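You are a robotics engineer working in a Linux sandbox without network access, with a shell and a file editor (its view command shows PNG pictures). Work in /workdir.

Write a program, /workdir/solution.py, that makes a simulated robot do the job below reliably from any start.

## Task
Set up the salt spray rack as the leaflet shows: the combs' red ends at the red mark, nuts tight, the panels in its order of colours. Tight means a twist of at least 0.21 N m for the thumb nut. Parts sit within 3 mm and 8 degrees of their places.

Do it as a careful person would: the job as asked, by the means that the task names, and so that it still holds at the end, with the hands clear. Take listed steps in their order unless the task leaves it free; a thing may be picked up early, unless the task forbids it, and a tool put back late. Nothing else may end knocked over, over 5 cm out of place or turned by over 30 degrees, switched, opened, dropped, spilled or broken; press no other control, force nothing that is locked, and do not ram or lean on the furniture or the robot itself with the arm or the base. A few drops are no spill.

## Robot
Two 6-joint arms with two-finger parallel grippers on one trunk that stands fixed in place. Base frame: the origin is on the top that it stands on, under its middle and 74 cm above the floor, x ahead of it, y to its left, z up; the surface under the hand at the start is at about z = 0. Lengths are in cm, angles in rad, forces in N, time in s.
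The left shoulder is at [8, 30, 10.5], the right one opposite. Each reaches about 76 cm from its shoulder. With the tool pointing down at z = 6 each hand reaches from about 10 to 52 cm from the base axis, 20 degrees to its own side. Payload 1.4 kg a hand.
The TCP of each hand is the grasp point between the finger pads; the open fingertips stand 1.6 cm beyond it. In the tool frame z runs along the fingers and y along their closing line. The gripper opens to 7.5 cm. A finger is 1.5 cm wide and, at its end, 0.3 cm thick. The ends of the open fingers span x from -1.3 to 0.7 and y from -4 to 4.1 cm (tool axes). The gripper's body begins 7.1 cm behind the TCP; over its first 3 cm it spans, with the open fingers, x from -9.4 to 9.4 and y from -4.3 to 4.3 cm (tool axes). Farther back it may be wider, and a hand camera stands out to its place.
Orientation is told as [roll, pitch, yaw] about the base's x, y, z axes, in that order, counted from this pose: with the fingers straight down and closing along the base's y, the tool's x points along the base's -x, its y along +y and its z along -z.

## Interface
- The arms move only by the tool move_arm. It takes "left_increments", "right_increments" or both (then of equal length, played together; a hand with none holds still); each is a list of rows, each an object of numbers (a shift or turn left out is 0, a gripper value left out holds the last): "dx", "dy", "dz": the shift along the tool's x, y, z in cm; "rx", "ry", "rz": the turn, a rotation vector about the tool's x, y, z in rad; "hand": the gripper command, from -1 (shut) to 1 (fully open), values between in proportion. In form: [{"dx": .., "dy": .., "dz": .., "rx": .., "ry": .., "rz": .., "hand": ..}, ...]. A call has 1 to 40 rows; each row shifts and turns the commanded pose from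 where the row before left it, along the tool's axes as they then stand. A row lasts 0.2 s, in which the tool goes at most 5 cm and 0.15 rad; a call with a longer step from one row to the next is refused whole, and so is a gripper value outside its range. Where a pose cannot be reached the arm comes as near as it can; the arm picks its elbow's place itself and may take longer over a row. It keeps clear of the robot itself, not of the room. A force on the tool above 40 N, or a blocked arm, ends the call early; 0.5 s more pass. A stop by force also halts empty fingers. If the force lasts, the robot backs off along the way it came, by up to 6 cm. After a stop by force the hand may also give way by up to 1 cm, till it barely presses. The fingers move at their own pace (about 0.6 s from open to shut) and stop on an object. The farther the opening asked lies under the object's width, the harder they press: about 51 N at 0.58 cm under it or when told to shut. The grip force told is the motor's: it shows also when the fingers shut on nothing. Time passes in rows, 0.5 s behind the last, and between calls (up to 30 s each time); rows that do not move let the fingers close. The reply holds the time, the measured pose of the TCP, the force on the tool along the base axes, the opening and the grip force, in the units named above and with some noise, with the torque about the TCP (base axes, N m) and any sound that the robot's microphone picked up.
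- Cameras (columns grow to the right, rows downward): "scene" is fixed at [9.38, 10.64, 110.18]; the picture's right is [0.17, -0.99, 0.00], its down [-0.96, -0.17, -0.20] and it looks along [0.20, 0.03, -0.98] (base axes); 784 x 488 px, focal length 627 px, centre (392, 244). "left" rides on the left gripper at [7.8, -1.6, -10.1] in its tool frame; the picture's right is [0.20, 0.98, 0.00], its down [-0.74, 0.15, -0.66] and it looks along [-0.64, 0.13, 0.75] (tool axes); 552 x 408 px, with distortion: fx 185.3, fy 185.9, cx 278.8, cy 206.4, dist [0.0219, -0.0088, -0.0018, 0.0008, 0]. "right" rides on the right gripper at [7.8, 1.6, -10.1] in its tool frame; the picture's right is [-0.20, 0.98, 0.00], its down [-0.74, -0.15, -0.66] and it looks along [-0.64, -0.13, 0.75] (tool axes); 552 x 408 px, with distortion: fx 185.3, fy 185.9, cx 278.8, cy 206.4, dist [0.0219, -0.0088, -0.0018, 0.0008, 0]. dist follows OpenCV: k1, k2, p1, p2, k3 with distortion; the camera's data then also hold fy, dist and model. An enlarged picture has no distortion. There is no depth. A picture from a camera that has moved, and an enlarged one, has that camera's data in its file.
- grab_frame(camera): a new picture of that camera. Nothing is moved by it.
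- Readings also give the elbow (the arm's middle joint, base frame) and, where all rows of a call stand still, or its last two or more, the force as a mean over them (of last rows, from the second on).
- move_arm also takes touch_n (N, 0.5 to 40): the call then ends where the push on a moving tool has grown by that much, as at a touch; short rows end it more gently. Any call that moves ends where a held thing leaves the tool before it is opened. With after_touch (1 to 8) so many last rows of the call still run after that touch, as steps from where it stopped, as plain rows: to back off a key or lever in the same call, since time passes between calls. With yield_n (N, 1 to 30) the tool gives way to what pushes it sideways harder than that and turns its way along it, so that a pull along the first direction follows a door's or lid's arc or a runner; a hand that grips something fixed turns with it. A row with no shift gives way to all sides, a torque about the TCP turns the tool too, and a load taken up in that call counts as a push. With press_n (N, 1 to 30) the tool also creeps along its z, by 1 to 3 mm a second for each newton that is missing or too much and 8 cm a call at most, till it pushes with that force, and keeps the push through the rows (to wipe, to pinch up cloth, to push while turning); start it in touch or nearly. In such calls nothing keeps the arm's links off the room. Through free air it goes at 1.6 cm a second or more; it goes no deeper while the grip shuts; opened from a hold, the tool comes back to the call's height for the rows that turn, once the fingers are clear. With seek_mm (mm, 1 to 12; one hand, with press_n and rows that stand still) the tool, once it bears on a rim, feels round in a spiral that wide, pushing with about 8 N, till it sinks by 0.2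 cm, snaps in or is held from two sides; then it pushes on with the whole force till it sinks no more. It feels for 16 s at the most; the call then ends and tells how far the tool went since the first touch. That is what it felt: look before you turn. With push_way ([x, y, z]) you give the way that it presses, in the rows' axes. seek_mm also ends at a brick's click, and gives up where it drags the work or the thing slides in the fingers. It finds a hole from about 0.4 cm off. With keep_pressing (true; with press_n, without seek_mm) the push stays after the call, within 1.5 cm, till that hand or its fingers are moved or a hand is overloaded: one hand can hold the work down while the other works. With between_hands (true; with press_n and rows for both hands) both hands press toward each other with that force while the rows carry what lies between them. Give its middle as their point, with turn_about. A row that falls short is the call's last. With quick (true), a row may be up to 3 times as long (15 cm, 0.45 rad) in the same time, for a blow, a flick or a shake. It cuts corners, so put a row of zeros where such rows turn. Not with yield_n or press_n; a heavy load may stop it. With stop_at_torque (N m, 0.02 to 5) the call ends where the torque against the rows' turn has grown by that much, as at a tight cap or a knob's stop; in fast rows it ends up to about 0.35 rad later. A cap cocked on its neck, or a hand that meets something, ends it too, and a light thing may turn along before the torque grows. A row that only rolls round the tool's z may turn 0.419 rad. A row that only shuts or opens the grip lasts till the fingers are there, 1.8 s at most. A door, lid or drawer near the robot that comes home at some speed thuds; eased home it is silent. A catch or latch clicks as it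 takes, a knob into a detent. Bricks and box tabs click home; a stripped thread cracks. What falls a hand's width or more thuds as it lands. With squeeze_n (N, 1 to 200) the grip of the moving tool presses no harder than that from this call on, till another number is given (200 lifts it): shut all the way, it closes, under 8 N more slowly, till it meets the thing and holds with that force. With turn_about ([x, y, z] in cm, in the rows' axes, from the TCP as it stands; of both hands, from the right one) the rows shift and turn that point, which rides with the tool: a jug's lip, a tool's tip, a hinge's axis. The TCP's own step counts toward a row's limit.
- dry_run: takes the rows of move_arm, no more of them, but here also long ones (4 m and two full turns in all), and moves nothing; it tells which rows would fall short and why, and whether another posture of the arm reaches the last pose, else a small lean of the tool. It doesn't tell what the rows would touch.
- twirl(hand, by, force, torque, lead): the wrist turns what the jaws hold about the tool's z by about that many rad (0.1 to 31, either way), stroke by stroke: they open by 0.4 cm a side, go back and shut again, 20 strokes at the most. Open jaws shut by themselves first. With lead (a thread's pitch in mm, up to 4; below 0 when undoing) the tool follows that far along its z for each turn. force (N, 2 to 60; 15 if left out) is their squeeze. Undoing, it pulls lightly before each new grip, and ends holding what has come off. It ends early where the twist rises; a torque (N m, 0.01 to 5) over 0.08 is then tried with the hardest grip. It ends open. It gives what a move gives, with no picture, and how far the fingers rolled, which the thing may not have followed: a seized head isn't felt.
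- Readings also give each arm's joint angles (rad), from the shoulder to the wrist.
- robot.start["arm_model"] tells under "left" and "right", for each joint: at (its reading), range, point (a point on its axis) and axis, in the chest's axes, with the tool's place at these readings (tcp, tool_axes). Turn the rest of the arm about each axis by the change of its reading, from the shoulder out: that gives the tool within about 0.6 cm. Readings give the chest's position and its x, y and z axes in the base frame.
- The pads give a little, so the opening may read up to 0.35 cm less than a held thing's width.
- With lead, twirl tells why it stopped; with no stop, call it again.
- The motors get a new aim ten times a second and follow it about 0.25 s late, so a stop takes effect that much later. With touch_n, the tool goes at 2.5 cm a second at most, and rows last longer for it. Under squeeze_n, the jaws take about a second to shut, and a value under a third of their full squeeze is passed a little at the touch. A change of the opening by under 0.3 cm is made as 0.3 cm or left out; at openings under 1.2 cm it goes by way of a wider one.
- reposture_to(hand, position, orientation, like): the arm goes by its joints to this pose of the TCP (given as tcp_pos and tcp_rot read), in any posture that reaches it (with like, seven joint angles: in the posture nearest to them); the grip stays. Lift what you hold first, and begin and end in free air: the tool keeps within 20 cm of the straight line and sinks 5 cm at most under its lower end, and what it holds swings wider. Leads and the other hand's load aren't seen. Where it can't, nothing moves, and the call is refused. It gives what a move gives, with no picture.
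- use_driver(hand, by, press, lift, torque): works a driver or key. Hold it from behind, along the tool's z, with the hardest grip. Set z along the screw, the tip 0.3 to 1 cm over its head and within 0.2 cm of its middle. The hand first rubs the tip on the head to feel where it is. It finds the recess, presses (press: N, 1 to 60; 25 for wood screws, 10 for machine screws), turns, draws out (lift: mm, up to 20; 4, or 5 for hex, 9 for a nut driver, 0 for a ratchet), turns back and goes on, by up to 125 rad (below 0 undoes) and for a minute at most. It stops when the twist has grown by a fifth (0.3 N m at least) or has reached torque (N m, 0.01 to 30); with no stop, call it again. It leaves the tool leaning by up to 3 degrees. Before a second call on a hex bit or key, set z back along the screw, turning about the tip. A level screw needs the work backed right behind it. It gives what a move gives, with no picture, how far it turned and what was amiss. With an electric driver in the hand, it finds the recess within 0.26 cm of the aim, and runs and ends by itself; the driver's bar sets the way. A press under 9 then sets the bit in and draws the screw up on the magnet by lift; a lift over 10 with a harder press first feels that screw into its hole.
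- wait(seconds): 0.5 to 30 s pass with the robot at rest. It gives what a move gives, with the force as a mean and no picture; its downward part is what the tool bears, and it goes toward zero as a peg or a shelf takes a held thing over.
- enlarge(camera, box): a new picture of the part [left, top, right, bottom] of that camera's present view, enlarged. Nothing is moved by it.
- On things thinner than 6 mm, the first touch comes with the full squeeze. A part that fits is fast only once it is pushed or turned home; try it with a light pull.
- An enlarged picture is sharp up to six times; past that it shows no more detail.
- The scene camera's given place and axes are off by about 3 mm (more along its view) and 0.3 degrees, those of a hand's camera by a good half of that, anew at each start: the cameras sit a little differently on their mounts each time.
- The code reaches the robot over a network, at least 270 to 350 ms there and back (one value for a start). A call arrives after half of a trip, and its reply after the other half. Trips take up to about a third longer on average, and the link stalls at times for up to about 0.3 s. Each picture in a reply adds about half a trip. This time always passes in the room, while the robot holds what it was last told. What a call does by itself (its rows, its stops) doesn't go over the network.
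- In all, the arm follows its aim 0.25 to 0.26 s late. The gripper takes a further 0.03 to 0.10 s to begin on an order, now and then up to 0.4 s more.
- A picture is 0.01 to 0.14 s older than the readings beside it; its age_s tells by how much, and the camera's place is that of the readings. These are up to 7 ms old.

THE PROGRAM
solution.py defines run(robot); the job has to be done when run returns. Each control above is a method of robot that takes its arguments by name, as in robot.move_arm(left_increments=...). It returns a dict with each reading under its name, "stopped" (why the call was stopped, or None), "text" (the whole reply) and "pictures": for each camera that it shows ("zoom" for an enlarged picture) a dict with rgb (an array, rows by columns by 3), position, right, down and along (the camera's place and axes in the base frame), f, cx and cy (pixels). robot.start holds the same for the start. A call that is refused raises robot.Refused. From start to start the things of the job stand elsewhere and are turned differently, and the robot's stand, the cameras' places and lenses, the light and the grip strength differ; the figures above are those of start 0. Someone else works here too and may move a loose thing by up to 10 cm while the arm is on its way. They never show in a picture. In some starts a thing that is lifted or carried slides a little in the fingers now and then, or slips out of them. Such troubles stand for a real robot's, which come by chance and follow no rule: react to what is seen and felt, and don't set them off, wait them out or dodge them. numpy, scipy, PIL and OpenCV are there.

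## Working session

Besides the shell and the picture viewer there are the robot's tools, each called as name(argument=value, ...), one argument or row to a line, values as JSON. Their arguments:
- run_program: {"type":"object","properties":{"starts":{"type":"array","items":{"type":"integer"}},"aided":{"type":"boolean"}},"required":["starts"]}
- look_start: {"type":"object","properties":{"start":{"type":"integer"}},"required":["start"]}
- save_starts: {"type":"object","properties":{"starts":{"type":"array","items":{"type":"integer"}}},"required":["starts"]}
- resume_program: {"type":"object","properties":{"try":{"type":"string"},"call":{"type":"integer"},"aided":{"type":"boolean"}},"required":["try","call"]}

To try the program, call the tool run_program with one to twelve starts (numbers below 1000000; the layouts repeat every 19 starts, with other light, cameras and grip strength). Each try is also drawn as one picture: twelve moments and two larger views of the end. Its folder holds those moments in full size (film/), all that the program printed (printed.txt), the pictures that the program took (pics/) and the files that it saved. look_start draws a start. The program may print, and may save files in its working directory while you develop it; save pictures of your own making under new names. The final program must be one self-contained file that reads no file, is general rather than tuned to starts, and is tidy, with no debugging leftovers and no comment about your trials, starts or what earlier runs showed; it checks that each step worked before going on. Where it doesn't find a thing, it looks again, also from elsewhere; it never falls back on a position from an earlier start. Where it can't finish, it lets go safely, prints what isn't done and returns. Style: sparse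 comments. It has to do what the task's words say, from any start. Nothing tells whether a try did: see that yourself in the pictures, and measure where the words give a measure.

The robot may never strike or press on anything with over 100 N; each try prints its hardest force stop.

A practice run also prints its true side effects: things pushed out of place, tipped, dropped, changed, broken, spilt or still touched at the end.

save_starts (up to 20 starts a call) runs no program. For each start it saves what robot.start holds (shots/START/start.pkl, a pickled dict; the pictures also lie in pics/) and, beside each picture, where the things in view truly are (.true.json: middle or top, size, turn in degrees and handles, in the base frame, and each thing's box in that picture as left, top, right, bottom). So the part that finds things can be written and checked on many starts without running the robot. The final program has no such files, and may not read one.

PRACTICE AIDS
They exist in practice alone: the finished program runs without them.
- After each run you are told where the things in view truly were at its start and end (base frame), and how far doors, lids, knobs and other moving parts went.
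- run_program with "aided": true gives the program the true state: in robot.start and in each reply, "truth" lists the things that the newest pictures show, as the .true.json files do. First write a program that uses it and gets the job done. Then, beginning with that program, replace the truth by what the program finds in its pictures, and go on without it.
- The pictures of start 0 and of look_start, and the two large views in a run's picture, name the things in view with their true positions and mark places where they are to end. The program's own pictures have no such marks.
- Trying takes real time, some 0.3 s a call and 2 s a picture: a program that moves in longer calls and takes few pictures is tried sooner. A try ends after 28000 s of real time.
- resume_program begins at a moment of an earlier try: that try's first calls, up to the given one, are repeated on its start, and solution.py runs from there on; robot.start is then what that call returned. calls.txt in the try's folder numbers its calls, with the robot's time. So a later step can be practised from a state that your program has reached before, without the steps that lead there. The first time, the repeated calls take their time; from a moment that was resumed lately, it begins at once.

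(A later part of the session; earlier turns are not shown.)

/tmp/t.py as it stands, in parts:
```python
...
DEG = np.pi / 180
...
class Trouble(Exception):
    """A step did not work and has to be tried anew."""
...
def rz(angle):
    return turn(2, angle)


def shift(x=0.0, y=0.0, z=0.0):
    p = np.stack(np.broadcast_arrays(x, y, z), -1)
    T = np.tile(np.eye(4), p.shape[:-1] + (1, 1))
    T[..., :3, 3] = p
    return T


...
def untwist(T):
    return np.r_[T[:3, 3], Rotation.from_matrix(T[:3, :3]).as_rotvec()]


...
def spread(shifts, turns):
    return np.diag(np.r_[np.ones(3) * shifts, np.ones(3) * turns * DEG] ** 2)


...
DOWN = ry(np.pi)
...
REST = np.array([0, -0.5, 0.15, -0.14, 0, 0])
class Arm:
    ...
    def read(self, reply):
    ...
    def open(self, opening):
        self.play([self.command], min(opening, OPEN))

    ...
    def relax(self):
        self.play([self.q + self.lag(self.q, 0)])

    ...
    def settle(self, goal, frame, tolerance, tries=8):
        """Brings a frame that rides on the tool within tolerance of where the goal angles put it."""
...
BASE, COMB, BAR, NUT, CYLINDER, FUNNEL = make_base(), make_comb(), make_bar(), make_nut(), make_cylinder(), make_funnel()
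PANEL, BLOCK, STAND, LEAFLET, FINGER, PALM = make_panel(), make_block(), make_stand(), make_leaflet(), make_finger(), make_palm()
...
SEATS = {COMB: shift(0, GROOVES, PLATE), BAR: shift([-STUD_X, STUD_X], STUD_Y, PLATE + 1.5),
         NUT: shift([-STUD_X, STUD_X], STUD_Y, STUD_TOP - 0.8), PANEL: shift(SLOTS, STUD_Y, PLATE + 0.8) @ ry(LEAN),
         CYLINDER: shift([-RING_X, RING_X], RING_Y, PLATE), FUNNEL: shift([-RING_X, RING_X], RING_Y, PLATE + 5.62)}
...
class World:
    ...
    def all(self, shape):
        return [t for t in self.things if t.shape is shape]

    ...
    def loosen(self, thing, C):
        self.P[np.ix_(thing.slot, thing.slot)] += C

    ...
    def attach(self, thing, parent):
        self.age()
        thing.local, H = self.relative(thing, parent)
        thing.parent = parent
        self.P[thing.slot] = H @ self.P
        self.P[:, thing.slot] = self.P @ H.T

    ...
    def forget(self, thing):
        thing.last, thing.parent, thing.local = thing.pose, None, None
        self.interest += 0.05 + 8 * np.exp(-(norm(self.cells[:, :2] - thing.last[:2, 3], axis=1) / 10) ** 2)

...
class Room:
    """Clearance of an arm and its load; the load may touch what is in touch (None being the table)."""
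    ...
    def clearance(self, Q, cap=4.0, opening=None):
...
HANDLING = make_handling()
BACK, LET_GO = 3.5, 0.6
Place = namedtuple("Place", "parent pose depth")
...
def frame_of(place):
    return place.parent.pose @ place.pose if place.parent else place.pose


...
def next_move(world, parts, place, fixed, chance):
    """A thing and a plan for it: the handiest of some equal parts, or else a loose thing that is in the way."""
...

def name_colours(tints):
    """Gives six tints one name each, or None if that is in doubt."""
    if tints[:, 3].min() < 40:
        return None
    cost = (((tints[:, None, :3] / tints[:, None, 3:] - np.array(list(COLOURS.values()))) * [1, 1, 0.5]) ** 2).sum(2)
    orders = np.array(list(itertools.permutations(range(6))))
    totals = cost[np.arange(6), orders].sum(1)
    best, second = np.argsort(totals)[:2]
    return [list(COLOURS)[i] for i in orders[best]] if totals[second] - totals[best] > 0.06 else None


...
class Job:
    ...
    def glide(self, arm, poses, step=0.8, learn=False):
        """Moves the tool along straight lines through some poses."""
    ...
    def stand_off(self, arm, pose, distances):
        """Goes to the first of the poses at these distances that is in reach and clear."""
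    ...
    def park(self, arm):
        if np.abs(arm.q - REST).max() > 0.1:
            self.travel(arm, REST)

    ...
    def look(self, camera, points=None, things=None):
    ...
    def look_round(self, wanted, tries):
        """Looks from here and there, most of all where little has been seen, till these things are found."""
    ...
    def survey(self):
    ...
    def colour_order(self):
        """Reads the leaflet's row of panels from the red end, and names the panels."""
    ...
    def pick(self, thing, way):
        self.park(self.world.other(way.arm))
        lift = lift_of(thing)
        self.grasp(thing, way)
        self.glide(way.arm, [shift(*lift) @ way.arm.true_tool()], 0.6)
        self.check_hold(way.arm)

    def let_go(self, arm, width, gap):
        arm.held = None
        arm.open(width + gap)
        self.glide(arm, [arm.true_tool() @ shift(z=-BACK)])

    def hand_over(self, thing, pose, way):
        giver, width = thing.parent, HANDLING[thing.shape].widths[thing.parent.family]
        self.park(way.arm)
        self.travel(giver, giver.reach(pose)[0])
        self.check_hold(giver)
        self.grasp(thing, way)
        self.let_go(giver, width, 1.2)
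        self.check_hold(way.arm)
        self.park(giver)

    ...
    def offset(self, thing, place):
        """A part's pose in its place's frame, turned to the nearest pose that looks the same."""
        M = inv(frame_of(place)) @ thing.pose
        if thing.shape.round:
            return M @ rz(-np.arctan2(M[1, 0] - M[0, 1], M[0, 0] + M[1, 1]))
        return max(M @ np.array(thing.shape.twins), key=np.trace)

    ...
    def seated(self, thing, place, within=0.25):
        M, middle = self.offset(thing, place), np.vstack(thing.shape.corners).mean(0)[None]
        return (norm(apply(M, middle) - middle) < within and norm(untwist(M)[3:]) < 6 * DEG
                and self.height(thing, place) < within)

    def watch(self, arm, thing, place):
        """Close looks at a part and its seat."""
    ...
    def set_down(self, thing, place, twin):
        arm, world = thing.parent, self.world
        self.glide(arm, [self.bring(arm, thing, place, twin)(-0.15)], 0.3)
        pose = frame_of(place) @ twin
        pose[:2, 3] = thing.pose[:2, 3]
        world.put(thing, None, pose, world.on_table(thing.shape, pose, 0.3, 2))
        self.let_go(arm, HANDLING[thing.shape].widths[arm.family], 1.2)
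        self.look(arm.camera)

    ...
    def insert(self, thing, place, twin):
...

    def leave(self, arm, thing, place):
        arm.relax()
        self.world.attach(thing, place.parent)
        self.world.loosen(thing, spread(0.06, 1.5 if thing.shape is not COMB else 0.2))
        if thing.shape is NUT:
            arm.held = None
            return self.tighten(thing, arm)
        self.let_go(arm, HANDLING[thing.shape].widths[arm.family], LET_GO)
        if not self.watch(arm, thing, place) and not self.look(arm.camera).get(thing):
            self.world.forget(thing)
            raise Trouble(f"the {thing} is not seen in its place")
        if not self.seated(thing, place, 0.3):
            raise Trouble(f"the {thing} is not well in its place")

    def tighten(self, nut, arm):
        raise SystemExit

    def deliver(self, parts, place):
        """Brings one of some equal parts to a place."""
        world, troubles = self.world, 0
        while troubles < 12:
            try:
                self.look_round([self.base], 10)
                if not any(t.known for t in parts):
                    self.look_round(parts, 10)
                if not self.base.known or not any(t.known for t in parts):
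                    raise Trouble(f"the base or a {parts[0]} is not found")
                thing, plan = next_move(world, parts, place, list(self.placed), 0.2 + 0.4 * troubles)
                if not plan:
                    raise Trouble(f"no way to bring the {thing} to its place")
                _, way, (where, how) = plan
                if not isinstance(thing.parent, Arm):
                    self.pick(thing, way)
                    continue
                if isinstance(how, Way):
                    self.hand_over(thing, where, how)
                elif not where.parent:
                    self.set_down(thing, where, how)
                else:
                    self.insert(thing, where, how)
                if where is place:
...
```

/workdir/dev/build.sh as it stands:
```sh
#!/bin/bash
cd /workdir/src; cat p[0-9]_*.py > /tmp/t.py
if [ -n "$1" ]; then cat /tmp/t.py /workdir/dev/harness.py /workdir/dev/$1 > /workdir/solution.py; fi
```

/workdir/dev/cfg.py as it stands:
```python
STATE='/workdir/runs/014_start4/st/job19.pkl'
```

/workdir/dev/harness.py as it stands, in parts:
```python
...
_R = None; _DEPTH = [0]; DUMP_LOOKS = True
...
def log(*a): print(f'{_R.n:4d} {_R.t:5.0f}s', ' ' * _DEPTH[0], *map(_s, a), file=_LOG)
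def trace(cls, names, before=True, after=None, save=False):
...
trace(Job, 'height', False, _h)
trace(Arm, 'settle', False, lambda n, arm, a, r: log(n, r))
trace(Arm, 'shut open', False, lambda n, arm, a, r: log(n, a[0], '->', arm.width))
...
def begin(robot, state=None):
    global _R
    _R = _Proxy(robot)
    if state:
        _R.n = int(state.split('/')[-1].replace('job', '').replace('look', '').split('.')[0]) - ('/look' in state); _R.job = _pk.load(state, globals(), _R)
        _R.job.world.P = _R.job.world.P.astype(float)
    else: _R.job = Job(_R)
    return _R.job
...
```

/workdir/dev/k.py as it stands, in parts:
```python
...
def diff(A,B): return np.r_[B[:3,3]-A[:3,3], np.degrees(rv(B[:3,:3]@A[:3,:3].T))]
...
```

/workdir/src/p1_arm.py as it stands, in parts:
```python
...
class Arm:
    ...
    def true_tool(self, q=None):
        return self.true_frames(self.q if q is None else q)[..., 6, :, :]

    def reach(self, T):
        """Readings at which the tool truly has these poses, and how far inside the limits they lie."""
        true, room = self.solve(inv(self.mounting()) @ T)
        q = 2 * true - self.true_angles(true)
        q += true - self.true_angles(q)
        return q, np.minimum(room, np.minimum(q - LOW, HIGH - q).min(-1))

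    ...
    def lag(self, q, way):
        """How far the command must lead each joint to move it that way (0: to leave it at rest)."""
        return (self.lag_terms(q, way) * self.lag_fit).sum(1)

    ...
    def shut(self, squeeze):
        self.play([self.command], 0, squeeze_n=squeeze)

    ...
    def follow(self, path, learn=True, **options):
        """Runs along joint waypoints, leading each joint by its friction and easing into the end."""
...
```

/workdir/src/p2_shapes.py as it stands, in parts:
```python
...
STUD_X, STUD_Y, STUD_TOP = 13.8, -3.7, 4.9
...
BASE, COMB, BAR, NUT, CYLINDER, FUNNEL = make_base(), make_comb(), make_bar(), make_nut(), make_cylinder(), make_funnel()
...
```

resume_program(
  try="022_start13",
  call=266,
)

```text
start 13: the program crashed; ended at 754 s after 97 calls; force stops 0; side effects: fog comb1 is still touched; fog nut1 is still touched; picture: runs/024_start13/film.png
truly, at the start (base frame, cm): rack base middle [32.1, -20.1, 2.5], turned -88.0 degrees; slotted comb middle [43.9, -1.8, 1.6], turned -88.0 degrees; clamp bar middle [39.0, -44.4, 0.5], turned 99.0 degrees; slotted comb middle [46.2, -35.5, 1.6], turned -88.0 degrees; clamp bar middle [18.6, -25.9, 0.5], turned -178.0 degrees; silver test panel middle [20.0, 10.6, 5.6], turned -108.0 degrees; red test panel middle [23.7, 22.0, 5.6], turned -108.0 degrees; gold test panel middle [17.6, 2.9, 5.6], turned -108.0 degrees; blue test panel middle [22.5, 18.2, 5.6], turned -108.0 degrees; black test panel middle [18.9, 7.1, 5.6], turned -108.0 degrees; green test panel middle [21.3, 14.4, 5.6], turned -108.0 degrees; fog cylinder middle [45.3, -62.9, 5.0], turned 73.0 degrees; fog funnel middle [28.5, -47.6, 3.9], turned 165.0 degrees; fog cylinder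 middle [17.4, -67.9, 5.0], turned 136.0 degrees; fog funnel middle [16.2, -52.4, 3.9], turned -94.0 degrees; thumb nut middle [9.8, -52.6, 0.8], turned 91.0 degrees
truly, at the end (base frame, cm): rack base middle [32.1, -20.0, 2.5], turned -88.0 degrees; slotted comb middle [26.2, -20.3, 3.0], turned -88.0 degrees; clamp bar middle [28.8, -33.9, 2.9], turned 91.0 degrees; slotted comb middle [30.5, -20.1, 3.0], turned -88.0 degrees; clamp bar middle [27.9, -6.3, 2.9], turned 93.0 degrees; silver test panel middle [20.0, 10.6, 5.6], turned -108.0 degrees; red test panel middle [23.7, 22.0, 5.6], turned -108.0 degrees; gold test panel middle [17.6, 2.9, 5.6], turned -108.0 degrees; blue test panel middle [22.5, 18.2, 5.6], turned -108.0 degrees; black test panel middle [18.9, 7.1, 5.6], turned -108.0 degrees; green test panel middle [21.3, 14.4, 5.6], turned -108.0 degrees; fog cylinder middle [45.3, -62.9, 5.0], turned 73.0 degrees; fog funnel middle [28.5, -47.6, 3.9], turned 165.0 degrees; fog cylinder middle [17.4, -67.9, 5.0], turned 136.0 degrees; fog funnel middle [16.2, -52.4, 3.9], turned -94.0 degrees; thumb nut middle [9.8, -52.6, 0.8], turned 91.0 degrees
#########################...........................................##########################################################
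[[  53.07    9.33   17.75  -26.18    3.45  109.72]
 [  38.4     8.63   18.73  -26.33    3.37 -109.55]]
0 275 lead [ 0.26 -1.29  1.06 -0.83  0.39 -0.77] tq [-0.21  0.09  0.12] end [ 0.02 -0.05  2.07] back [-0.07  0.13  2.28] w 2.73 h -0.06
1 282 lead [ 0.21 -0.99  1.33 -1.16  0.26 -1.1 ] tq [ 0.02 -0.12  0.14] end [-0.04 -0.09  2.22] back [-0.01  0.09  2.21] w 2.69 h -0.06
2 291 lead [ 0.16 -1.04  1.2  -0.95  0.07 -1.09] tq [ 0.07 -0.1   0.1 ] end [-0.11 -0.13  2.15] back [-0.1   0.07  2.27] w 2.69 h -0.22
3 298 lead [ 0.22 -1.01  1.33 -1.18  0.12 -1.23] tq [ 0.06 -0.14  0.1 ] end [-0.06 -0.13  2.06] back [-0.12  0.09  2.11] w 2.73 h -0.22
4 307 lead [ 0.05 -1.26  1.36 -1.18  0.47 -1.08] tq [-0.02 -0.08  0.14] end [-0.05 -0.12  1.92] back [-0.05  0.06  2.05] w 2.69 h -0.38
5 315 lead [ 0.18 -1.09  1.56 -1.49  0.41 -1.04] tq [ 0.02 -0.13  0.09] end [-0.   -0.09  1.93] back [-0.07  0.03  1.81] w 2.73 h -0.38
6 325 lead [ 0.08 -0.77  1.17 -1.06  0.5  -0.92] tq [-0.15  0.05  0.14] end [-0.03 -0.11  1.92] back [-0.08 -0.04  1.83] w 2.73 h -0.52
7 333 lead [ 0.11 -0.96  1.17 -0.94  0.32 -1.4 ] tq [ 0.01 -0.2   0.11] end [-0.06 -0.13  1.71] back [-0.05 -0.06  1.65] w 2.65 h -0.52
8 341 lead [ 0.05 -0.99  1.3  -0.99  0.04 -1.37] tq [ 0.01 -0.2   0.12] end [-0.18 -0.17  1.77] back [-0.06 -0.15  1.65] w 2.69 h -0.68
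9 351 lead [ 0.16 -0.94  0.97 -0.59  0.22 -2.16] tq [-0.09  0.01  0.22] end [-0.07 -0.16  1.48] back [ 0.06 -0.15  1.46] w 2.65 h -0.68
10 361 lead [-0.08 -0.87  0.96 -0.52  0.24 -1.75] tq [-0.02  0.    0.26] end [-0.19 -0.19  1.52] back [ 0.09 -0.18  1.43] w 2.69 h -0.73
Traceback (most recent call last):
  File "solution.py", line 2135, in run
    arm.follow(Qd[i + 1:], False)
    ~~~~~~~~~~^^^^^^^^^^^^^^^^^^^
  File "solution.py", line 265, in follow
    self.play(commands, **options)
    ~~~~~~~~~^^^^^^^^^^^^^^^^^^^^^
  File "solution.py", line 235, in play
    raise Trouble(f"the {self.name} arm was stopped: {reply['stopped']}")
<run_path>.Trouble: the right arm was stopped: stopped in row 17 (right hand): the held thing left the tool; the commanded pose is now the measured one
```

```bash
cd /workdir/dev; ls ../runs/024_start13/st | grep job | tr '\n' ' '; cat > e20.py <<'E'
def run(robot):
    job = begin(robot, '/workdir/runs/024_start13/st/job341.pkl')
    arm = [a for a in job.arms if a.name == 'right'][0]; world = job.world
    nut = [t for t in world.all(NUT) if t.parent is job.base][0]
    place = Place(job.base, shift(-STUD_X, STUD_Y, STUD_TOP - 0.8), 0.8)
    arm.shut(200)
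    F = frame_of(place); M = inv(F) @ arm.true_tool(); print(M[:3, 3], arm.width)
    a = 0
    for k in range(70):
        lead = (arm.command - arm.q - arm.lag(arm.q, 0)) / DEG
        step = 0.2 if lead[5] > -1.3 else 0.06
        a += step
        q = arm.reach(F @ rz(-a) @ M)[0]
        if q[5] < -1.95: break
        arm.follow([0.5 * (arm.q + q), q], False)
        lead = (arm.command - arm.q - arm.lag(arm.q, 0)) / DEG; M2 = inv(M) @ inv(F) @ arm.true_tool()
        print('%.2f got %.2f' % (a, untwist(M2)[5]), 'lead', lead, 'tq', arm.torque, 'base yaw', [l for l in _R.last['text'].split('\n') if 'sound' in l or 'heard' in l])
        if arm.torque[2] > 0.9: break
    job.watch(arm, nut, place)
E
./build.sh e20.py
```

```text
job275.pkl job282.pkl job291.pkl job298.pkl job307.pkl job315.pkl job325.pkl job333.pkl job341.pkl job351.pkl job361.pkl 
```

resume_program(
  try="024_start13",
  call=341,
)

```text
start 13: the program ran to its end; ended at 772 s after 59 calls; force stops 0; side effects: fog nut1 is still touched; picture: runs/025_start13/film.png
truly, at the start (base frame, cm): rack base middle [32.1, -20.1, 2.5], turned -88.0 degrees; slotted comb middle [43.9, -1.8, 1.6], turned -88.0 degrees; clamp bar middle [39.0, -44.4, 0.5], turned 99.0 degrees; slotted comb middle [46.2, -35.5, 1.6], turned -88.0 degrees; clamp bar middle [18.6, -25.9, 0.5], turned -178.0 degrees; silver test panel middle [20.0, 10.6, 5.6], turned -108.0 degrees; red test panel middle [23.7, 22.0, 5.6], turned -108.0 degrees; gold test panel middle [17.6, 2.9, 5.6], turned -108.0 degrees; blue test panel middle [22.5, 18.2, 5.6], turned -108.0 degrees; black test panel middle [18.9, 7.1, 5.6], turned -108.0 degrees; green test panel middle [21.3, 14.4, 5.6], turned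 -108.0 degrees; fog cylinder middle [45.3, -62.9, 5.0], turned 73.0 degrees; fog funnel middle [28.5, -47.6, 3.9], turned 165.0 degrees; fog cylinder middle [17.4, -67.9, 5.0], turned 136.0 degrees; fog funnel middle [16.2, -52.4, 3.9], turned -94.0 degrees; thumb nut middle [9.8, -52.6, 0.8], turned 91.0 degrees
truly, at the end (base frame, cm): rack base middle [32.1, -20.0, 2.5], turned -88.0 degrees; slotted comb middle [26.2, -20.3, 3.0], turned -88.0 degrees; clamp bar middle [28.8, -33.9, 2.9], turned 92.0 degrees; slotted comb middle [30.6, -20.0, 3.0], turned -88.0 degrees; clamp bar middle [27.9, -6.3, 2.9], turned 92.0 degrees; silver test panel middle [20.0, 10.6, 5.6], turned -108.0 degrees; red test panel middle [23.7, 22.0, 5.6], turned -108.0 degrees; gold test panel middle [17.6, 2.9, 5.6], turned -108.0 degrees; blue test panel middle [22.5, 18.2, 5.6], turned -108.0 degrees; black test panel middle [18.9, 7.1, 5.6], turned -108.0 degrees; green test panel middle [21.3, 14.4, 5.6], turned -108.0 degrees; fog cylinder middle [45.3, -62.9, 5.0], turned 73.0 degrees; fog funnel middle [28.5, -47.6, 3.9], turned 165.0 degrees; fog cylinder middle [17.4, -67.9, 5.0], turned 136.0 degrees; fog funnel middle [16.2, -52.4, 3.9], turned -94.0 degrees; thumb nut middle [9.8, -52.6, 0.8], turned 91.0 degrees
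2.56 got 2.53 lead [-0.78 -1.09  1.29 -0.57  1.22 -1.99] tq [-0.21  0.03  0.23] base yaw []
2.62 got 2.59 lead [-0.81 -1.12  1.14 -0.85  1.25 -2.04] tq [-0.22  0.05  0.3 ] base yaw []
2.68 got 2.65 lead [-0.84 -1.3   1.38 -0.79  1.28 -2.42] tq [-0.1  -0.13  0.33] base yaw []
2.74 got 2.71 lead [-0.82 -1.14  1.17 -0.85  1.24 -2.34] tq [-0.36  0.11  0.35] base yaw []
2.80 got 2.76 lead [-0.85 -1.21  1.27 -0.67  1.26 -2.7 ] tq [-0.22 -0.1   0.33] base yaw []
2.86 got 2.82 lead [-0.89 -1.01  1.05 -0.69  1.33 -2.71] tq [-0.35  0.18  0.43] base yaw []
2.92 got 2.88 lead [-0.91 -1.14  1.24 -0.12  1.32 -2.95] tq [-0.26 -0.06  0.38] base yaw []
2.98 got 2.93 lead [-0.97 -1.26  1.41 -0.82  1.33 -3.29] tq [-0.14  0.    0.47] base yaw []
3.04 got 2.98 lead [-0.98 -1.29  1.44 -0.91  1.34 -3.64] tq [-0.12 -0.08  0.47] base yaw []
3.10 got 3.04 lead [-0.95 -1.29  1.45 -0.92  1.29 -3.69] tq [-0.41  0.26  0.61] base yaw []
3.16 got 3.10 lead [-0.95 -1.28  1.45 -0.87  1.29 -3.92] tq [-0.31  0.17  0.58] base yaw []
3.22 got -3.13 lead [-0.97 -1.2   1.3  -0.51  1.44 -3.97] tq [-0.25  0.3   0.66] base yaw []
3.28 got -3.07 lead [-1.03 -1.32  1.47  0.1   1.54 -4.4 ] tq [-0.37  0.05  0.66] base yaw []
3.34 got -3.02 lead [-1.02 -1.18  1.3  -0.14  1.53 -4.63] tq [-0.3   0.06  0.76] base yaw []
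3.40 got -2.96 lead [-1.04 -1.19  1.31  0.57  1.5  -4.86] tq [ 0.18 -0.26  0.69] base yaw []
3.46 got -2.91 lead [-1.1  -1.22  1.36  0.18  1.56 -5.14] tq [-0.14  0.1   0.87] base yaw []
3.52 got -2.85 lead [-1.11 -1.18  1.31  0.37  1.62 -4.94] tq [-0.12  0.02  0.78] base yaw []
3.58 got -2.78 lead [-1.15 -1.11  1.23  0.39  1.59 -4.68] tq [-0.24  0.18  0.75] base yaw []
3.64 got -2.72 lead [-1.13 -1.08  1.17  0.66  1.48 -4.48] tq [-0.05 -0.24  0.7 ] base yaw []
3.70 got -2.65 lead [-1.15 -1.04  1.11  0.66  1.36 -3.97] tq [-0.06 -0.15  0.62] base yaw []
3.76 got -2.58 lead [-1.11 -1.04  1.05  0.72  1.14 -3.28] tq [-0.24 -0.02  0.59] base yaw []
3.82 got -2.50 lead [-1.02 -1.03  1.04  0.49  1.04 -2.59] tq [-0.31  0.2   0.47] base yaw []
3.88 got -2.45 lead [-0.93 -1.09  1.07  0.28  0.95 -2.87] tq [-0.26  0.06  0.51] base yaw []
3.94 got -2.39 lead [-0.8  -1.23  1.24  0.37  0.91 -3.34] tq [-0.28  0.05  0.55] base yaw []
4.00 got -2.35 lead [-0.58 -1.2   1.21  0.32  0.87 -4.53] tq [-0.26 -0.06  0.7 ] base yaw []
4.06 got -2.30 lead [-0.29 -1.25  1.29  0.97  0.84 -5.14] tq [-0.27  0.25  0.89] base yaw []
4.12 got -2.25 lead [-0.09 -1.25  1.23  0.8   0.67 -5.71] tq [-0.31  0.13  0.91] base yaw []
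```

```bash
cd /workdir/src; python - <<'E'
s=open('p7_job.py').read()
a=s.index("    def leave(self"); 
s=s[:a]+'''    def leave(self, arm, thing, place):
        arm.relax()
        self.world.attach(thing, place.parent)
        self.world.loosen(thing, spread(0.06, 1.5 if thing.shape is not COMB else 0.2))
        if thing.shape is NUT:
            arm.held = None
            return
        self.let_go(arm, thing)
        if not self.watch(arm, thing, place) and not self.look(arm.camera).get(thing):
            self.world.forget(thing)
            raise Trouble(f"the {thing} is not seen in its place")

    # ------------------------------------------------------------ nuts

    def sweep(self, arm, nut, place):
        """The turns about the stud, in clockwise order, through which the hand is clear down to the last stroke."""
        angles = np.arange(0, 2 * np.pi, 0.1)
        Q, room = arm.reach(frame_of(place) @ shift(z=NUT_GRIP - THREAD) @ rz(angles) @ DOWN)
        clear = Room(self.world, arm, without=nut, partner=REST).clearance(Q, 1.0, NUT_OPENING)
        order = np.argsort(-Q[:, 5])
        good = ((room > 0.04) & (clear > 0.02))[order]
        runs = [run for run in np.split(np.arange(len(order)), np.flatnonzero(np.diff(good)) + 1) if good[run[0]]]
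        return angles[order[max(runs, key=len)]] if runs else []

    def twist_on(self, arm, Q, friction):
        """One stroke, in steps that shorten as the twist grows; returns the twist and how far it turned."""
        i, twists = 0, [0.0, 0.0]
        while i < len(Q) - 1 and np.mean(twists[-2:]) < TIGHT:
            step = int(np.clip(14 * (TIGHT - twists[-1]), 1, 5))
            arm.follow(Q[i + 1:i + 1 + step][::-2][::-1], learn=False)
            i = min(i + step, len(Q) - 1)
            twists.append(arm.torque[2] - friction)
        return np.mean(twists[-2:]), 0.1 * i

    def tighten(self, nut, place):
        def grips(angles, lower=0.0):
            return frame_of(place) @ shift(z=self.offset(nut, place)[2, 3] + NUT_GRIP - lower) @ rz(angles) @ DOWN

        def near(arm):
            return norm(arm.true_tool()[:3, 3] - nut.pose[:3, 3]) < NUT_GRIP + 1

        arm, angles = max(((a, self.sweep(a, nut, place)) for a in self.arms), key=lambda s: len(s[1]) + 20 * near(s[0]) * (len(s[1]) > 8))
        if len(angles) < 5:
            raise Trouble("there is no room to turn the nut")
        other = self.world.other(arm)
        if near(other):
            self.let_go(other, nut)
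        arm.open(NUT_OPENING)
        now = np.abs(arm.reach(grips(angles))[0] - arm.q).max(1)
        if not near(arm) or now.min() > 0.15:
            if near(arm):
                self.let_go(arm, nut)
            self.park(other)
            self.stand_off(arm, lambda back: grips(angles[-1], -back), (BACK, 2.0))
            self.look(arm.camera)
            self.watch(arm, nut, place)
            self.glide(arm, [grips(angles[-1])], 0.5)
        total, frictions = 0.0, [0.12]
        for stroke in itertools.count():
            Q = arm.reach(grips(angles, -0.1))[0]
            arm.follow(Q[max(np.abs(Q - arm.q).max(1).argmin(), 1)::-1][::-3][::-1], learn=False)
            frictions.append(-arm.torque[2])
            if stroke % 3 == 0:
                self.world.loosen(nut, spread([0.02, 0.02, 0.1], 0.3))
                self.watch(arm, nut, place)
            arm.settle(arm.reach(grips(angles[0]))[0], shift(z=1.3), np.array([0.15, 0.2, 0.15, 0.03, 0.03, 0.1]), 4)
            arm.shut(200)
            if abs(arm.width - 2.7) > 0.3:
                raise Trouble("the fingers missed the nut")
            caught = self.offset(nut, place)[2, 3] < -0.3 and total < 45
            twist, turned = self.twist_on(arm, arm.reach(grips(angles, 0 if caught else 0.15))[0], max(np.median(frictions), 0.1))
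            total += turned
            nut.local = shift(z=-min(turned * PITCH / (2 * np.pi), max(self.offset(nut, place)[2, 3] + THREAD, 0))) @ nut.local
            arm.relax()
            arm.open(NUT_OPENING)
            if twist >= TIGHT or total > 70:
                break
        self.let_go(arm, nut)
        self.world.loosen(nut, spread([0.02, 0.02, 0.15], 0.3))
        self.watch(arm, nut, place)
        if twist < TIGHT or self.offset(nut, place)[2, 3] > 0.3 - THREAD:
            raise Trouble("the nut is not tight on its bar")

    # ------------------------------------------------------------ the steps

    def sits(self, thing, place):
        if not thing.known or isinstance(thing.parent, Arm):
            return False
        if thing.shape is NUT:
            return norm(self.offset(thing, place)[:2, 3]) < 0.4 and -1 < self.offset(thing, place)[2, 3] < 0.4
        return self.seated(thing, place, 0.3)

    def advance(self, parts, place, chance):
        """Makes the next move that brings one of some equal parts nearer to a place."""
        self.look_round([self.base], 10)
        if not any(t.known for t in parts):
            self.look_round(parts, 10)
        if not self.base.known or not any(t.known for t in parts):
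            raise Trouble(f"the base or a {parts[0]} is not found")
        thing, plan = next_move(self.world, parts, place, list(self.placed), chance)
        if not plan:
            raise Trouble(f"no way to bring the {thing} to its place")
        _, way, (where, how) = plan
        if not isinstance(thing.parent, Arm):
            self.pick(thing, way)
        elif isinstance(how, Way):
            self.hand_over(thing, where, how)
        elif where.parent:
            self.insert(thing, where, how)
        else:
            self.set_down(thing, where, how)

    def deliver(self, parts, place):
        for move in range(30):
            try:
                for thing in parts:
                    if self.sits(thing, place):
                        if thing.shape is NUT:
                            self.tighten(thing, place)
                        self.placed[thing] = place
                        return
                self.advance(parts, place, 0.2 + 0.3 * max(move - 1, 0))
            except Trouble as trouble:
                print("trying anew:", trouble)
                self.recover()
        raise Trouble(f"a {parts[0]} could not be put in its place")

    def recover(self):
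        raise SystemExit

    def fit_all(self, shape):
        for pose in SEATS[shape]:
            if not any(np.allclose(p.pose, pose) for p in self.placed.values()):
                self.deliver([t for t in self.world.all(shape) if t not in self.placed], Place(self.base, pose, HANDLING[shape].depth))

    def fit_panels(self):
        for panel, pose in list(zip(self.colour_order(), SEATS[PANEL]))[::-1]:
            if panel not in self.placed:
                self.deliver([panel], Place(self.base, pose, HANDLING[PANEL].depth))

    def work(self):
        if not self.world.surveyed:
            self.survey()
        self.colour_order()
        for shape in (COMB, BAR, NUT):
            self.fit_all(shape)
        self.fit_panels()
        for shape in (CYLINDER, FUNNEL):
            self.fit_all(shape)
'''
a=s.index("    def let_go(self"); b=s.index("    def hand_over(")
s=s[:a]+'''    def let_go(self, arm, thing):
        """Opens as wide as there is room for, and draws back."""
        arm.held = None
        poses = arm.true_tool() @ shift(z=-np.array([0, 1, 2, BACK]))
        room, Q = Room(self.world, arm, without=thing), arm.reach(poses)[0]
        width = min(arm.width, HANDLING[thing.shape].widths.max()) + 0.1
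        gaps = [gap for gap in (2.0, 1.2) if room.clearance(Q, 1.0, width + gap).min() > 0.35]
        arm.open(width + max(gaps, default=LET_GO))
        self.glide(arm, poses[-1:])

'''+s[b:]
s=s.replace('''        giver, width = thing.parent, HANDLING[thing.shape].widths[thing.parent.family]
''','''        giver = thing.parent
''').replace("self.let_go(giver, width, 1.2)","self.let_go(giver, thing)")
s=s.replace('''        self.let_go(arm, HANDLING[thing.shape].widths[arm.family], 1.2)
''','''        arm.relax()
        self.let_go(arm, thing)
''')
s=s.replace('''

def name_colours''','''
THREAD, PITCH, TIGHT = 0.7, 0.125, 0.35
NUT_GRIP, NUT_OPENING = 2.45, 3.7


def name_colours''',1)
open('p7_job.py','w').write(s)
s=open('../dev/harness.py').read()
s=s.replace("trace(Arm, 'settle'","trace(Job, 'twist_on', False, lambda n, j, a, r: log('stroke', a[2], r))\ntrace(Arm, 'settle'")
open('../dev/harness.py','w').write(s)
E
cd ../dev; cat e11.py; echo "STATE=None" > cfg.py; ./build.sh e11.py; python -m pyflakes /tmp/t.py 2>&1 | head
```

```text
STATE = None
try: exec(open('/workdir/dev/cfg.py').read())
except FileNotFoundError: pass
def run(robot):
    job = begin(robot, STATE)
    try: job.work()
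    except SystemExit: print('exit', _R.n)
    except Trouble as e: print('gave up', e, _R.n)
    save(f'st/job{_R.n}.pkl')
python3.13: No module named pyflakes
```

run_program(
  starts=[4,12,13],
)

```text
start 4: the program ran to its end; ended at 511 s after 330 calls; force stops 0; side effects: none; picture: runs/026_start4/film.png
truly, at the start (base frame, cm): rack base middle [31.1, 21.8, 2.5], turned -89.0 degrees; slotted comb middle [45.7, 44.0, 1.6], turned -79.0 degrees; clamp bar middle [27.8, -31.6, 0.5], turned 45.0 degrees; slotted comb middle [43.5, 7.3, 1.6], turned -89.0 degrees; clamp bar middle [34.7, -7.8, 0.5], turned 92.0 degrees; silver test panel middle [27.9, 53.1, 5.6], turned -70.0 degrees; red test panel middle [23.8, 64.4, 5.6], turned -70.0 degrees; gold test panel middle [30.7, 45.6, 5.6], turned -70.0 degrees; blue test panel middle [25.2, 60.6, 5.6], turned -70.0 degrees; black test panel middle [29.2, 49.6, 5.6], turned -70.0 degrees; green test panel middle [26.6, 56.8, 5.6], turned -70.0 degrees; fog cylinder middle [33.9, -0.2, 5.0], turned 18.0 degrees; fog funnel middle [21.9, -0.8, 3.9], turned -82.0 degrees; fog cylinder middle [54.3, -4.4, 5.0], turned 124.0 degrees; fog funnel middle [43.5, -19.7, 3.9], turned -154.0 degrees; thumb nut middle [13.8, -1.6, 0.8], turned 7.0 degrees
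truly, at the end (base frame, cm): rack base middle [31.1, 21.8, 2.5], turned -89.0 degrees; slotted comb middle [29.6, 21.8, 3.0], turned -89.0 degrees; clamp bar middle [27.7, 8.0, 2.9], turned 92.0 degrees; slotted comb middle [25.2, 21.7, 3.0], turned -89.0 degrees; clamp bar middle [27.0, 35.6, 2.9], turned 91.0 degrees; silver test panel middle [27.9, 53.1, 5.6], turned -70.0 degrees; red test panel middle [23.8, 64.4, 5.6], turned -70.0 degrees; gold test panel middle [30.7, 45.6, 5.6], turned -70.0 degrees; blue test panel middle [25.2, 60.6, 5.6], turned -70.0 degrees; black test panel middle [29.2, 49.6, 5.6], turned -70.0 degrees; green test panel middle [26.6, 56.8, 5.6], turned -70.0 degrees; fog cylinder middle [33.9, -0.2, 5.0], turned 18.0 degrees; fog funnel middle [21.9, -0.8, 3.9], turned -82.0 degrees; fog cylinder middle [54.3, -4.4, 5.0], turned 124.0 degrees; fog funnel middle [43.5, -19.7, 3.9], turned -154.0 degrees; thumb nut middle [13.8, -1.6, 0.8], turned 7.0 degrees
trying anew: the nut is not where it was
exit 330

start 12: the program ran to its end; ended at 253 s after 145 calls; force stops 0; side effects: none; picture: runs/026_start12/film.png
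truly, at the start (base frame, cm): rack base middle [28.1, 30.7, 2.5], turned -92.0 degrees; slotted comb middle [42.9, 48.7, 1.6], turned -88.0 degrees; slotted comb middle [43.0, 14.3, 1.6], turned -85.0 degrees; clamp bar middle [12.1, -15.8, 0.5], turned -51.0 degrees; silver test panel middle [18.8, 60.5, 5.6], turned -123.0 degrees; red test panel middle [25.4, 70.5, 5.6], turned -123.0 degrees; gold test panel middle [14.5, 53.8, 5.6], turned -123.0 degrees; blue test panel middle [23.2, 67.2, 5.6], turned -123.0 degrees; black test panel middle [16.8, 57.4, 5.6], turned -123.0 degrees; green test panel middle [21.0, 63.8, 5.6], turned -123.0 degrees; fog cylinder middle [24.5, 8.4, 5.0], turned 34.0 degrees; fog funnel middle [31.5, -22.6, 3.9], turned 133.0 degrees; fog cylinder middle [12.4, -0.9, 5.0], turned 56.0 degrees; fog funnel middle [33.6, 3.0, 3.9], turned -100.0 degrees; thumb nut middle [21.2, -1.2, 0.8], turned 94.0 degrees; thumb nut middle [27.2, -12.6, 0.8], turned -88.0 degrees
truly, at the end (base frame, cm): rack base middle [28.1, 30.7, 2.5], turned -92.0 degrees; slotted comb middle [22.3, 30.9, 3.0], turned -92.0 degrees; clamp bar middle [12.8, 13.9, 0.5], turned 114.0 degrees; slotted comb middle [26.6, 30.8, 3.0], turned -92.0 degrees; clamp bar middle [24.9, 44.6, 2.9], turned 87.0 degrees; silver test panel middle [18.8, 60.5, 5.6], turned -123.0 degrees; red test panel middle [25.4, 70.5, 5.6], turned -123.0 degrees; gold test panel middle [14.5, 53.8, 5.6], turned -123.0 degrees; blue test panel middle [23.2, 67.2, 5.6], turned -123.0 degrees; black test panel middle [16.8, 57.4, 5.6], turned -123.0 degrees; green test panel middle [21.0, 63.8, 5.6], turned -123.0 degrees; fog cylinder middle [24.5, 8.4, 5.0], turned 34.0 degrees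; fog funnel middle [31.5, -22.6, 3.9], turned 133.0 degrees; fog cylinder middle [12.4, -0.9, 5.0], turned 56.0 degrees; fog funnel middle [33.6, 3.0, 3.9], turned -100.0 degrees; thumb nut middle [21.2, -1.2, 0.8], turned 94.0 degrees
trying anew: the bar is not where it was
exit 145

start 13: the program ran to its end; ended at 1286 s after 639 calls; force stops 0; side effects: none; picture: runs/026_start13/film.png
truly, at the start (base frame, cm): rack base middle [32.1, -20.1, 2.5], turned -88.0 degrees; slotted comb middle [43.9, -1.8, 1.6], turned -88.0 degrees; clamp bar middle [39.0, -44.4, 0.5], turned 99.0 degrees; slotted comb middle [46.2, -35.5, 1.6], turned -88.0 degrees; clamp bar middle [18.6, -25.9, 0.5], turned -178.0 degrees; silver test panel middle [20.0, 10.6, 5.6], turned -108.0 degrees; red test panel middle [23.7, 22.0, 5.6], turned -108.0 degrees; gold test panel middle [17.6, 2.9, 5.6], turned -108.0 degrees; blue test panel middle [22.5, 18.2, 5.6], turned -108.0 degrees; black test panel middle [18.9, 7.1, 5.6], turned -108.0 degrees; green test panel middle [21.3, 14.4, 5.6], turned -108.0 degrees; fog cylinder middle [45.3, -62.9, 5.0], turned 73.0 degrees; fog funnel middle [28.5, -47.6, 3.9], turned 165.0 degrees; fog cylinder middle [17.4, -67.9, 5.0], turned 136.0 degrees; fog funnel middle [16.2, -52.4, 3.9], turned -94.0 degrees; thumb nut middle [9.8, -52.6, 0.8], turned 91.0 degrees
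truly, at the end (base frame, cm): rack base middle [31.6, -20.2, 2.5], turned -89.0 degrees; slotted comb middle [25.7, -20.4, 3.0], turned -89.0 degrees; clamp bar middle [28.1, -34.1, 2.9], turned 92.0 degrees; slotted comb middle [30.0, -20.3, 3.0], turned -89.0 degrees; clamp bar middle [27.6, -6.5, 2.9], turned 92.0 degrees; silver test panel middle [20.1, 10.8, 5.6], turned -108.0 degrees; red test panel middle [23.8, 22.2, 5.6], turned -108.0 degrees; gold test panel middle [17.7, 3.2, 5.6], turned -108.0 degrees; blue test panel middle [22.6, 18.4, 5.6], turned -108.0 degrees; black test panel middle [18.9, 7.1, 5.6], turned -108.0 degrees; green test panel middle [21.4, 14.8, 5.6], turned -108.0 degrees; fog cylinder middle [45.3, -62.9, 5.0], turned 73.0 degrees; fog funnel middle [28.5, -47.6, 3.9], turned 165.0 degrees; fog cylinder middle [17.4, -67.9, 5.0], turned 136.0 degrees; fog funnel middle [16.2, -52.4, 3.9], turned -94.0 degrees; thumb nut middle [27.6, -6.5, 4.2], turned -38.0 degrees
trying anew: the fingers missed the green panel
exit 639
```

```bash
cd /workdir; grep -hE "touch|stroke|TROUBLE|\*|STOP|SOUND" runs/026_start13/log.txt | cut -c1-150 | grep -v deliver
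```

```text
   0     0s  survey*
  19    39s  colour_order*
  19    39s   pick* comb8 way(0.2 right f64 t0 o3.2)
  30    58s   insert* comb8 place(base [ 0.  -1.5  1.4]) [0. 0. 0.]
  43    75s      touch -0.33 [-0.01 -0.15  0.06] [-1.03 -0.38  0.1 ] aim [0. 0. 0.]
  46    80s      touch 0.10 [0.08 0.11 0.51] [-0.03 -0.36  0.07] aim [-0.06  0.01 -0.1 ]
  50    86s      touch 0.20 [0.12 0.11 0.52] [-0.32 -0.68  0.05] aim [0.02 0.02 0.03]
  56    93s      touch 0.19 [0.27 0.13 0.5 ] [-0.07 -0.75 -0.  ] aim [0.07 0.06 0.11]
  60    98s      touch -0.26 [ 0.22 -0.15  0.01] [-1.24 -0.81  0.04] aim [ 0.11 -0.07  0.16]
  67   109s      touch -0.20 [-0.03 -0.09  0.27] [-0.67 -0.07 -0.14] aim [-0.05 -0.03 -0.02]
  81   126s      touch -0.34 [ 0.2  -0.15 -0.  ] [-1.14 -0.58  0.03] aim [ 0.07  0.07 -0.09]
  89   133s   pick* comb7 way(0.3 right f81 t0 o3.2)
  99   150s   insert* comb7 place(base [ 0.  -5.9  1.4]) [0. 0. 0.]
 124   186s      touch -0.20 [ 0.07 -0.11  0.18] [-1.49 -0.41 -0.08] aim [0. 0. 0.]
 129   194s      touch 0.15 [-0.03  0.12  0.47] [-1.01 -0.64  0.08] aim [-0.1   0.01 -0.07]
 134   201s      touch -0.33 [ 0.23 -0.14 -0.  ] [-1.85 -0.59 -0.14] aim [ 0.08 -0.01  0.06]
 142   208s   pick* bar12 way(0.2 right f205 t3 o4.0)
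 152   225s   insert* bar12 place(base [-13.8  -3.7   2.9]) [0. 0. 0.]
 161   241s      touch -0.12 [-0.04 -0.04  2.31] [-0.95 -0.48  0.21] aim [0. 0. 0.]
 165   247s      touch -0.73 [0.1  0.02 1.65] [-1.54 -1.43  0.14] aim [ 0.    0.02 -0.03]
 171   255s   pick* bar11 way(0.3 right f205 t3 o4.0)
 181   273s   insert* bar11 place(base [13.8 -3.7  2.9]) [0. 0. 0.]
 188   284s      touch -0.56 [ 0.08 -0.06  1.8 ] [-2.07  0.42  0.03] aim [0. 0. 0.]
 194   292s   pick* nut10 way(0.0 right f12 t13 o4.8)
 204   312s   insert* nut10 place(base [-13.8  -3.7   4.1]) [0. 0. 0.]
 215   336s      touch -0.06 [ 0.   -0.03  0.73] [-0.53 -0.64 -0.  ] aim [0. 0. 0.]
 219   342s      touch -0.74 [ 0.12 -0.04  0.03] [-1.28 -1.69 -0.  ] aim [-0.  0. -0.]
 222   345s   tighten* nut10 place(base [-13.8  -3.7   4.1])
 234   370s    stroke 0.12 [0.01 3.10]
 246   400s    stroke 0.12 [0.02 3.10]
 258   431s    stroke 0.10 [0.04 3.10]
 271   462s    stroke 0.10 [0.02 3.10]
 284   495s    stroke 0.10 [0.05 3.10]
 297   528s    stroke 0.10 [0.02 3.10]
 312   563s    stroke 0.10 [0.01 3.10]
 325   596s    stroke 0.10 [0.04 3.10]
 339   630s    stroke 0.10 [0.04 3.10]
 356   667s    stroke 0.10 [0.02 3.10]
 372   704s    stroke 0.10 [0.02 3.10]
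 388   741s    stroke 0.10 [0.05 3.10]
 401   767s    stroke 0.10 [0.38 0.80]
 406   773s   pick* nut9 way(0.0 right f12 t20 o4.8)
 420   800s   insert* nut9 place(base [13.8 -3.7  4.1]) [0. 0. 0.]
 442   833s      touch -0.60 [ 0.08 -0.07  0.18] [-1.4   0.48 -0.  ] aim [0. 0. 0.]
 445   836s   tighten* nut9 place(base [13.8 -3.7  4.1])
 463   878s    stroke 0.10 [0.01 4.20]
 480   920s    stroke 0.10 [0.02 4.20]
 497   963s    stroke 0.10 [0.01 4.20]
 515  1006s    stroke 0.10 [0.00 4.20]
 535  1054s    stroke 0.10 [0.02 4.20]
 553  1097s    stroke 0.10 [0.00 4.20]
 573  1143s    stroke 0.10 [-0.00 4.20]
 592  1188s    stroke 0.10 [-0.00 4.20]
 610  1231s    stroke 0.10 [0.11 4.20]
 620  1255s    stroke 0.10 [0.42 0.50]
 625  1260s  colour_order*
 625  1260s   pick* green panel16 way(0.3 right f334 t1 o7.5)
 639  1286s    grasp TROUBLE the fingers missed the green panel
 639  1286s   pick TROUBLE the fingers missed the green panel
```

```bash
cd /workdir; for s in 4 12; do grep -hE "touch|stroke|TROUBLE|STOP|SOUND|insert\*" runs/026_start$s/log.txt | cut -c1-150; tail -9 runs/026_start$s/log.txt | cut -c1-200; done; tail -22 runs/026_start13/log.txt | cut -c1-220
```

```text
  30    60s   insert* comb7 place(base [ 0.  -1.5  1.4]) [0. 0. 0.]
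  49    88s      touch -0.40 [-0.05 -0.07 -0.06] [-1.25  0.56  0.11] aim [0. 0. 0.]
  71   119s   insert* comb8 place(base [ 0.  -5.9  1.4]) [0. 0. 0.]
  92   150s      touch -0.27 [ 0.02 -0.09  0.06] [-1.4   0.6  -0.18] aim [0. 0. 0.]
  98   160s      touch -0.22 [ 0.32 -0.05  0.26] [-1.2  -0.01 -0.16] aim [ 0.08  0.01 -0.1 ]
 108   174s      touch -0.20 [0.16 0.02 0.26] [-0.91  0.09  0.27] aim [ 0.13  0.03 -0.14]
 130   204s      touch -0.21 [ 0.24 -0.05  0.23] [-0.58  0.21 -0.18] aim [ 0.19 -0.02 -0.15]
 137   214s      touch -0.22 [ 0.25 -0.06  0.22] [-1.14  0.19 -0.1 ] aim [ 0.13 -0.09 -0.15]
 147   229s      touch -0.21 [ 0.1  -0.05  0.23] [-1.19  0.19 -0.07] aim [ 0.08 -0.06 -0.16]
 169   259s      touch -0.28 [ 0.13 -0.05  0.2 ] [-1.14  0.04  0.11] aim [ 0.17  0.06 -0.16]
 179   274s      touch -0.28 [-0.19 -0.06  0.07] [-1.43  0.51  0.06] aim [-0.02  0.09 -0.18]
 189   289s      touch -0.28 [ 0.47 -0.08  0.19] [-0.06 -0.08 -0.02] aim [ 0.39 -0.19 -0.19]
 211   318s      touch 0.10 [-0.2   0.56  0.41] [0.91 0.69 0.15] aim [ 0.1   0.35 -0.19]
 220   331s      touch 0.08 [-0.18  0.18  0.43] [-0.02  0.57  0.08] aim [-0.06  0.12 -0.02]
 225   338s      touch -0.35 [-0.16 -0.04 -0.05] [-0.61  0.73  0.17] aim [-0.04  0.03  0.05]
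 246   370s   insert* bar12 place(base [-13.8  -3.7   2.9]) [0. 0. 0.]
 258   392s      touch -0.12 [-0.05 -0.01  2.32] [-0.97 -0.29 -0.1 ] aim [0. 0. 0.]
 262   398s      touch -0.51 [-0.05  0.09  1.87] [-1.72 -0.54 -0.01] aim [-0.01  0.04 -0.03]
 270   411s      touch -0.52 [-0.09  0.05  1.85] [-1.93 -0.91  0.12] aim [0. 0. 0.]
 289   442s   insert* bar11 place(base [13.8 -3.7  2.9]) [0. 0. 0.]
 303   466s      touch -0.28 [ 0.06 -0.05  2.18] [-0.44 -0.64  0.05] aim [0. 0. 0.]
 313   481s      touch -0.33 [0.04 0.07 2.14] [-0.35 -0.53  0.08] aim [ 0.01  0.06 -0.1 ]
 330   511s    grasp TROUBLE the nut is not where it was
 330   511s   pick TROUBLE the nut is not where it was
 325   504s     look left  {base1:True comb7:True comb8:True nut9:True bar12:True gold panel19:True}
 326   504s     look left zoom {nut9:True}
 327   508s     glide left [ 7.75 -7.06  3.71] [-82.  25.   2. -30.   1.  81.]
 328   508s     look left zoom {nut9:False}
 329   509s     open 4.80 -> 4.78
 330   511s     glide left [ 7.83 -7.2   5.49] [-82.  24.  -1. -26.   1.  81.]
 330   511s    grasp TROUBLE the nut is not where it was
 330   511s   pick TROUBLE the nut is not where it was
 330   511s   recover
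  33    67s   insert* comb8 place(base [ 0.  -1.5  1.4]) [0. 0. 0.]
  49    91s      touch -0.48 [ 0.1  -0.07 -0.01] [-1.85 -0.02  0.02] aim [0. 0. 0.]
  67   120s   insert* comb7 place(base [ 0.  -5.9  1.4]) [0. 0. 0.]
  76   136s      touch 0.13 [0.07 0.06 0.51] [-1.91 -0.4  -0.08] aim [0. 0. 0.]
  82   145s      touch -0.40 [-0.02 -0.14  0.02] [-2.31  0.19 -0.03] aim [0.08 0.02 0.09]
 105   183s   insert* bar12 place(base [-13.8  -3.7   2.9]) [0. 0. 0.]
 115   204s      touch -0.07 [0.1  0.   2.36] [-0.91 -0.93 -0.22] aim [0. 0. 0.]
 117   208s      touch -0.06 [0.09 0.01 2.37] [-0.91 -0.93 -0.22] aim [-0.    0.01 -0.01]
 120   212s      touch -0.07 [0.09 0.   2.35] [-0.99 -0.99 -0.23] aim [-0.04  0.03 -0.01]
 126   221s      touch -0.12 [ 0.04 -0.09  2.32] [-0.81 -0.53  0.12] aim [ 0.   -0.   -0.02]
 129   226s      touch -0.12 [-0.   -0.05  2.31] [-0.91 -0.56 -0.15] aim [-0.03 -0.01 -0.04]
 132   230s      touch -0.11 [0.1  0.01 2.32] [-0.84 -0.93  0.27] aim [ 0.11  0.08 -0.06]
 135   234s      touch -0.42 [-0.    0.04  1.97] [-1.34 -1.5   0.41] aim [-0.06  0.   -0.06]
 145   251s    grasp TROUBLE the bar is not where it was
 145   251s   pick TROUBLE the bar is not where it was
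 141   243s    park right
 141   243s    grasp bar11 way(2.2 left f435 t3 o3.0)
 142   246s     open 3.00 -> 2.95
 143   251s     travel left [29.15 62.29  8.06] [ 38.  39. -18. -11.  29. -67.]
 144   251s     look left  {base1:True block2:True comb8:True bar12:True red panel14:True blue panel15:True green panel16:True silver panel17:True black panel18:True gold panel19:True}
 145   251s     look left zoom {}
 145   251s    grasp TROUBLE the bar is not where it was
 145   251s   pick TROUBLE the bar is not where it was
 145   251s   recover
 625  1260s    look right zoom {base1:True comb7:True comb8:True nut9:True bar11:True}
 625  1260s     = watch True [ 0.31 -0.1  -0.51] [ 0.26 -0.48  0.  ] sd [0.03 0.03 0.07] [0.4  0.36 1.94]
 625  1260s  colour_order*
 625  1260s  deliver* [green panel16] place(base [ 7.5 -3.7  2.2])
 625  1260s   plan green panel16 [5.03 way(0.3 right f334 t1 o7.5) [place(base [ 7.5 -3.7  2.2]) [0. 0. 0.]]]
 625  1260s   pick* green panel16 way(0.3 right f334 t1 o7.5)
 625  1260s    park left
 625  1260s    grasp green panel16 way(0.3 right f334 t1 o7.5)
 626  1262s     open 7.50 -> 7.49
 627  1268s     travel right [18.9  11.31 15.13] [ 70.  25. -23. -23.   4.   3.]
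 628  1268s     look right  {red panel14:True blue panel15:True green panel16:True silver panel17:True black panel18:True gold panel19:True}
 629  1268s     look right zoom {green panel16:True}
 630  1272s     glide right [19.34 13.05  9.92] [ 71.  30. -18. -33.   4.   3.]
 631  1272s     look right zoom {green panel16:True}
 632  1275s     glide right [19.41 13.43  9.56] [ 71.  30. -18. -34.   4.   3.]
 636  1281s     settle 11.88
 637  1282s     shut 200 -> 0.00
 638  1284s     open 7.50 -> 7.49
 639  1286s     glide right [19.58 12.77 12.68] [ 70.  28. -21. -30.   4.   4.]
 639  1286s    grasp TROUBLE the fingers missed the green panel
 639  1286s   pick TROUBLE the fingers missed the green panel
 639  1286s   recover
```

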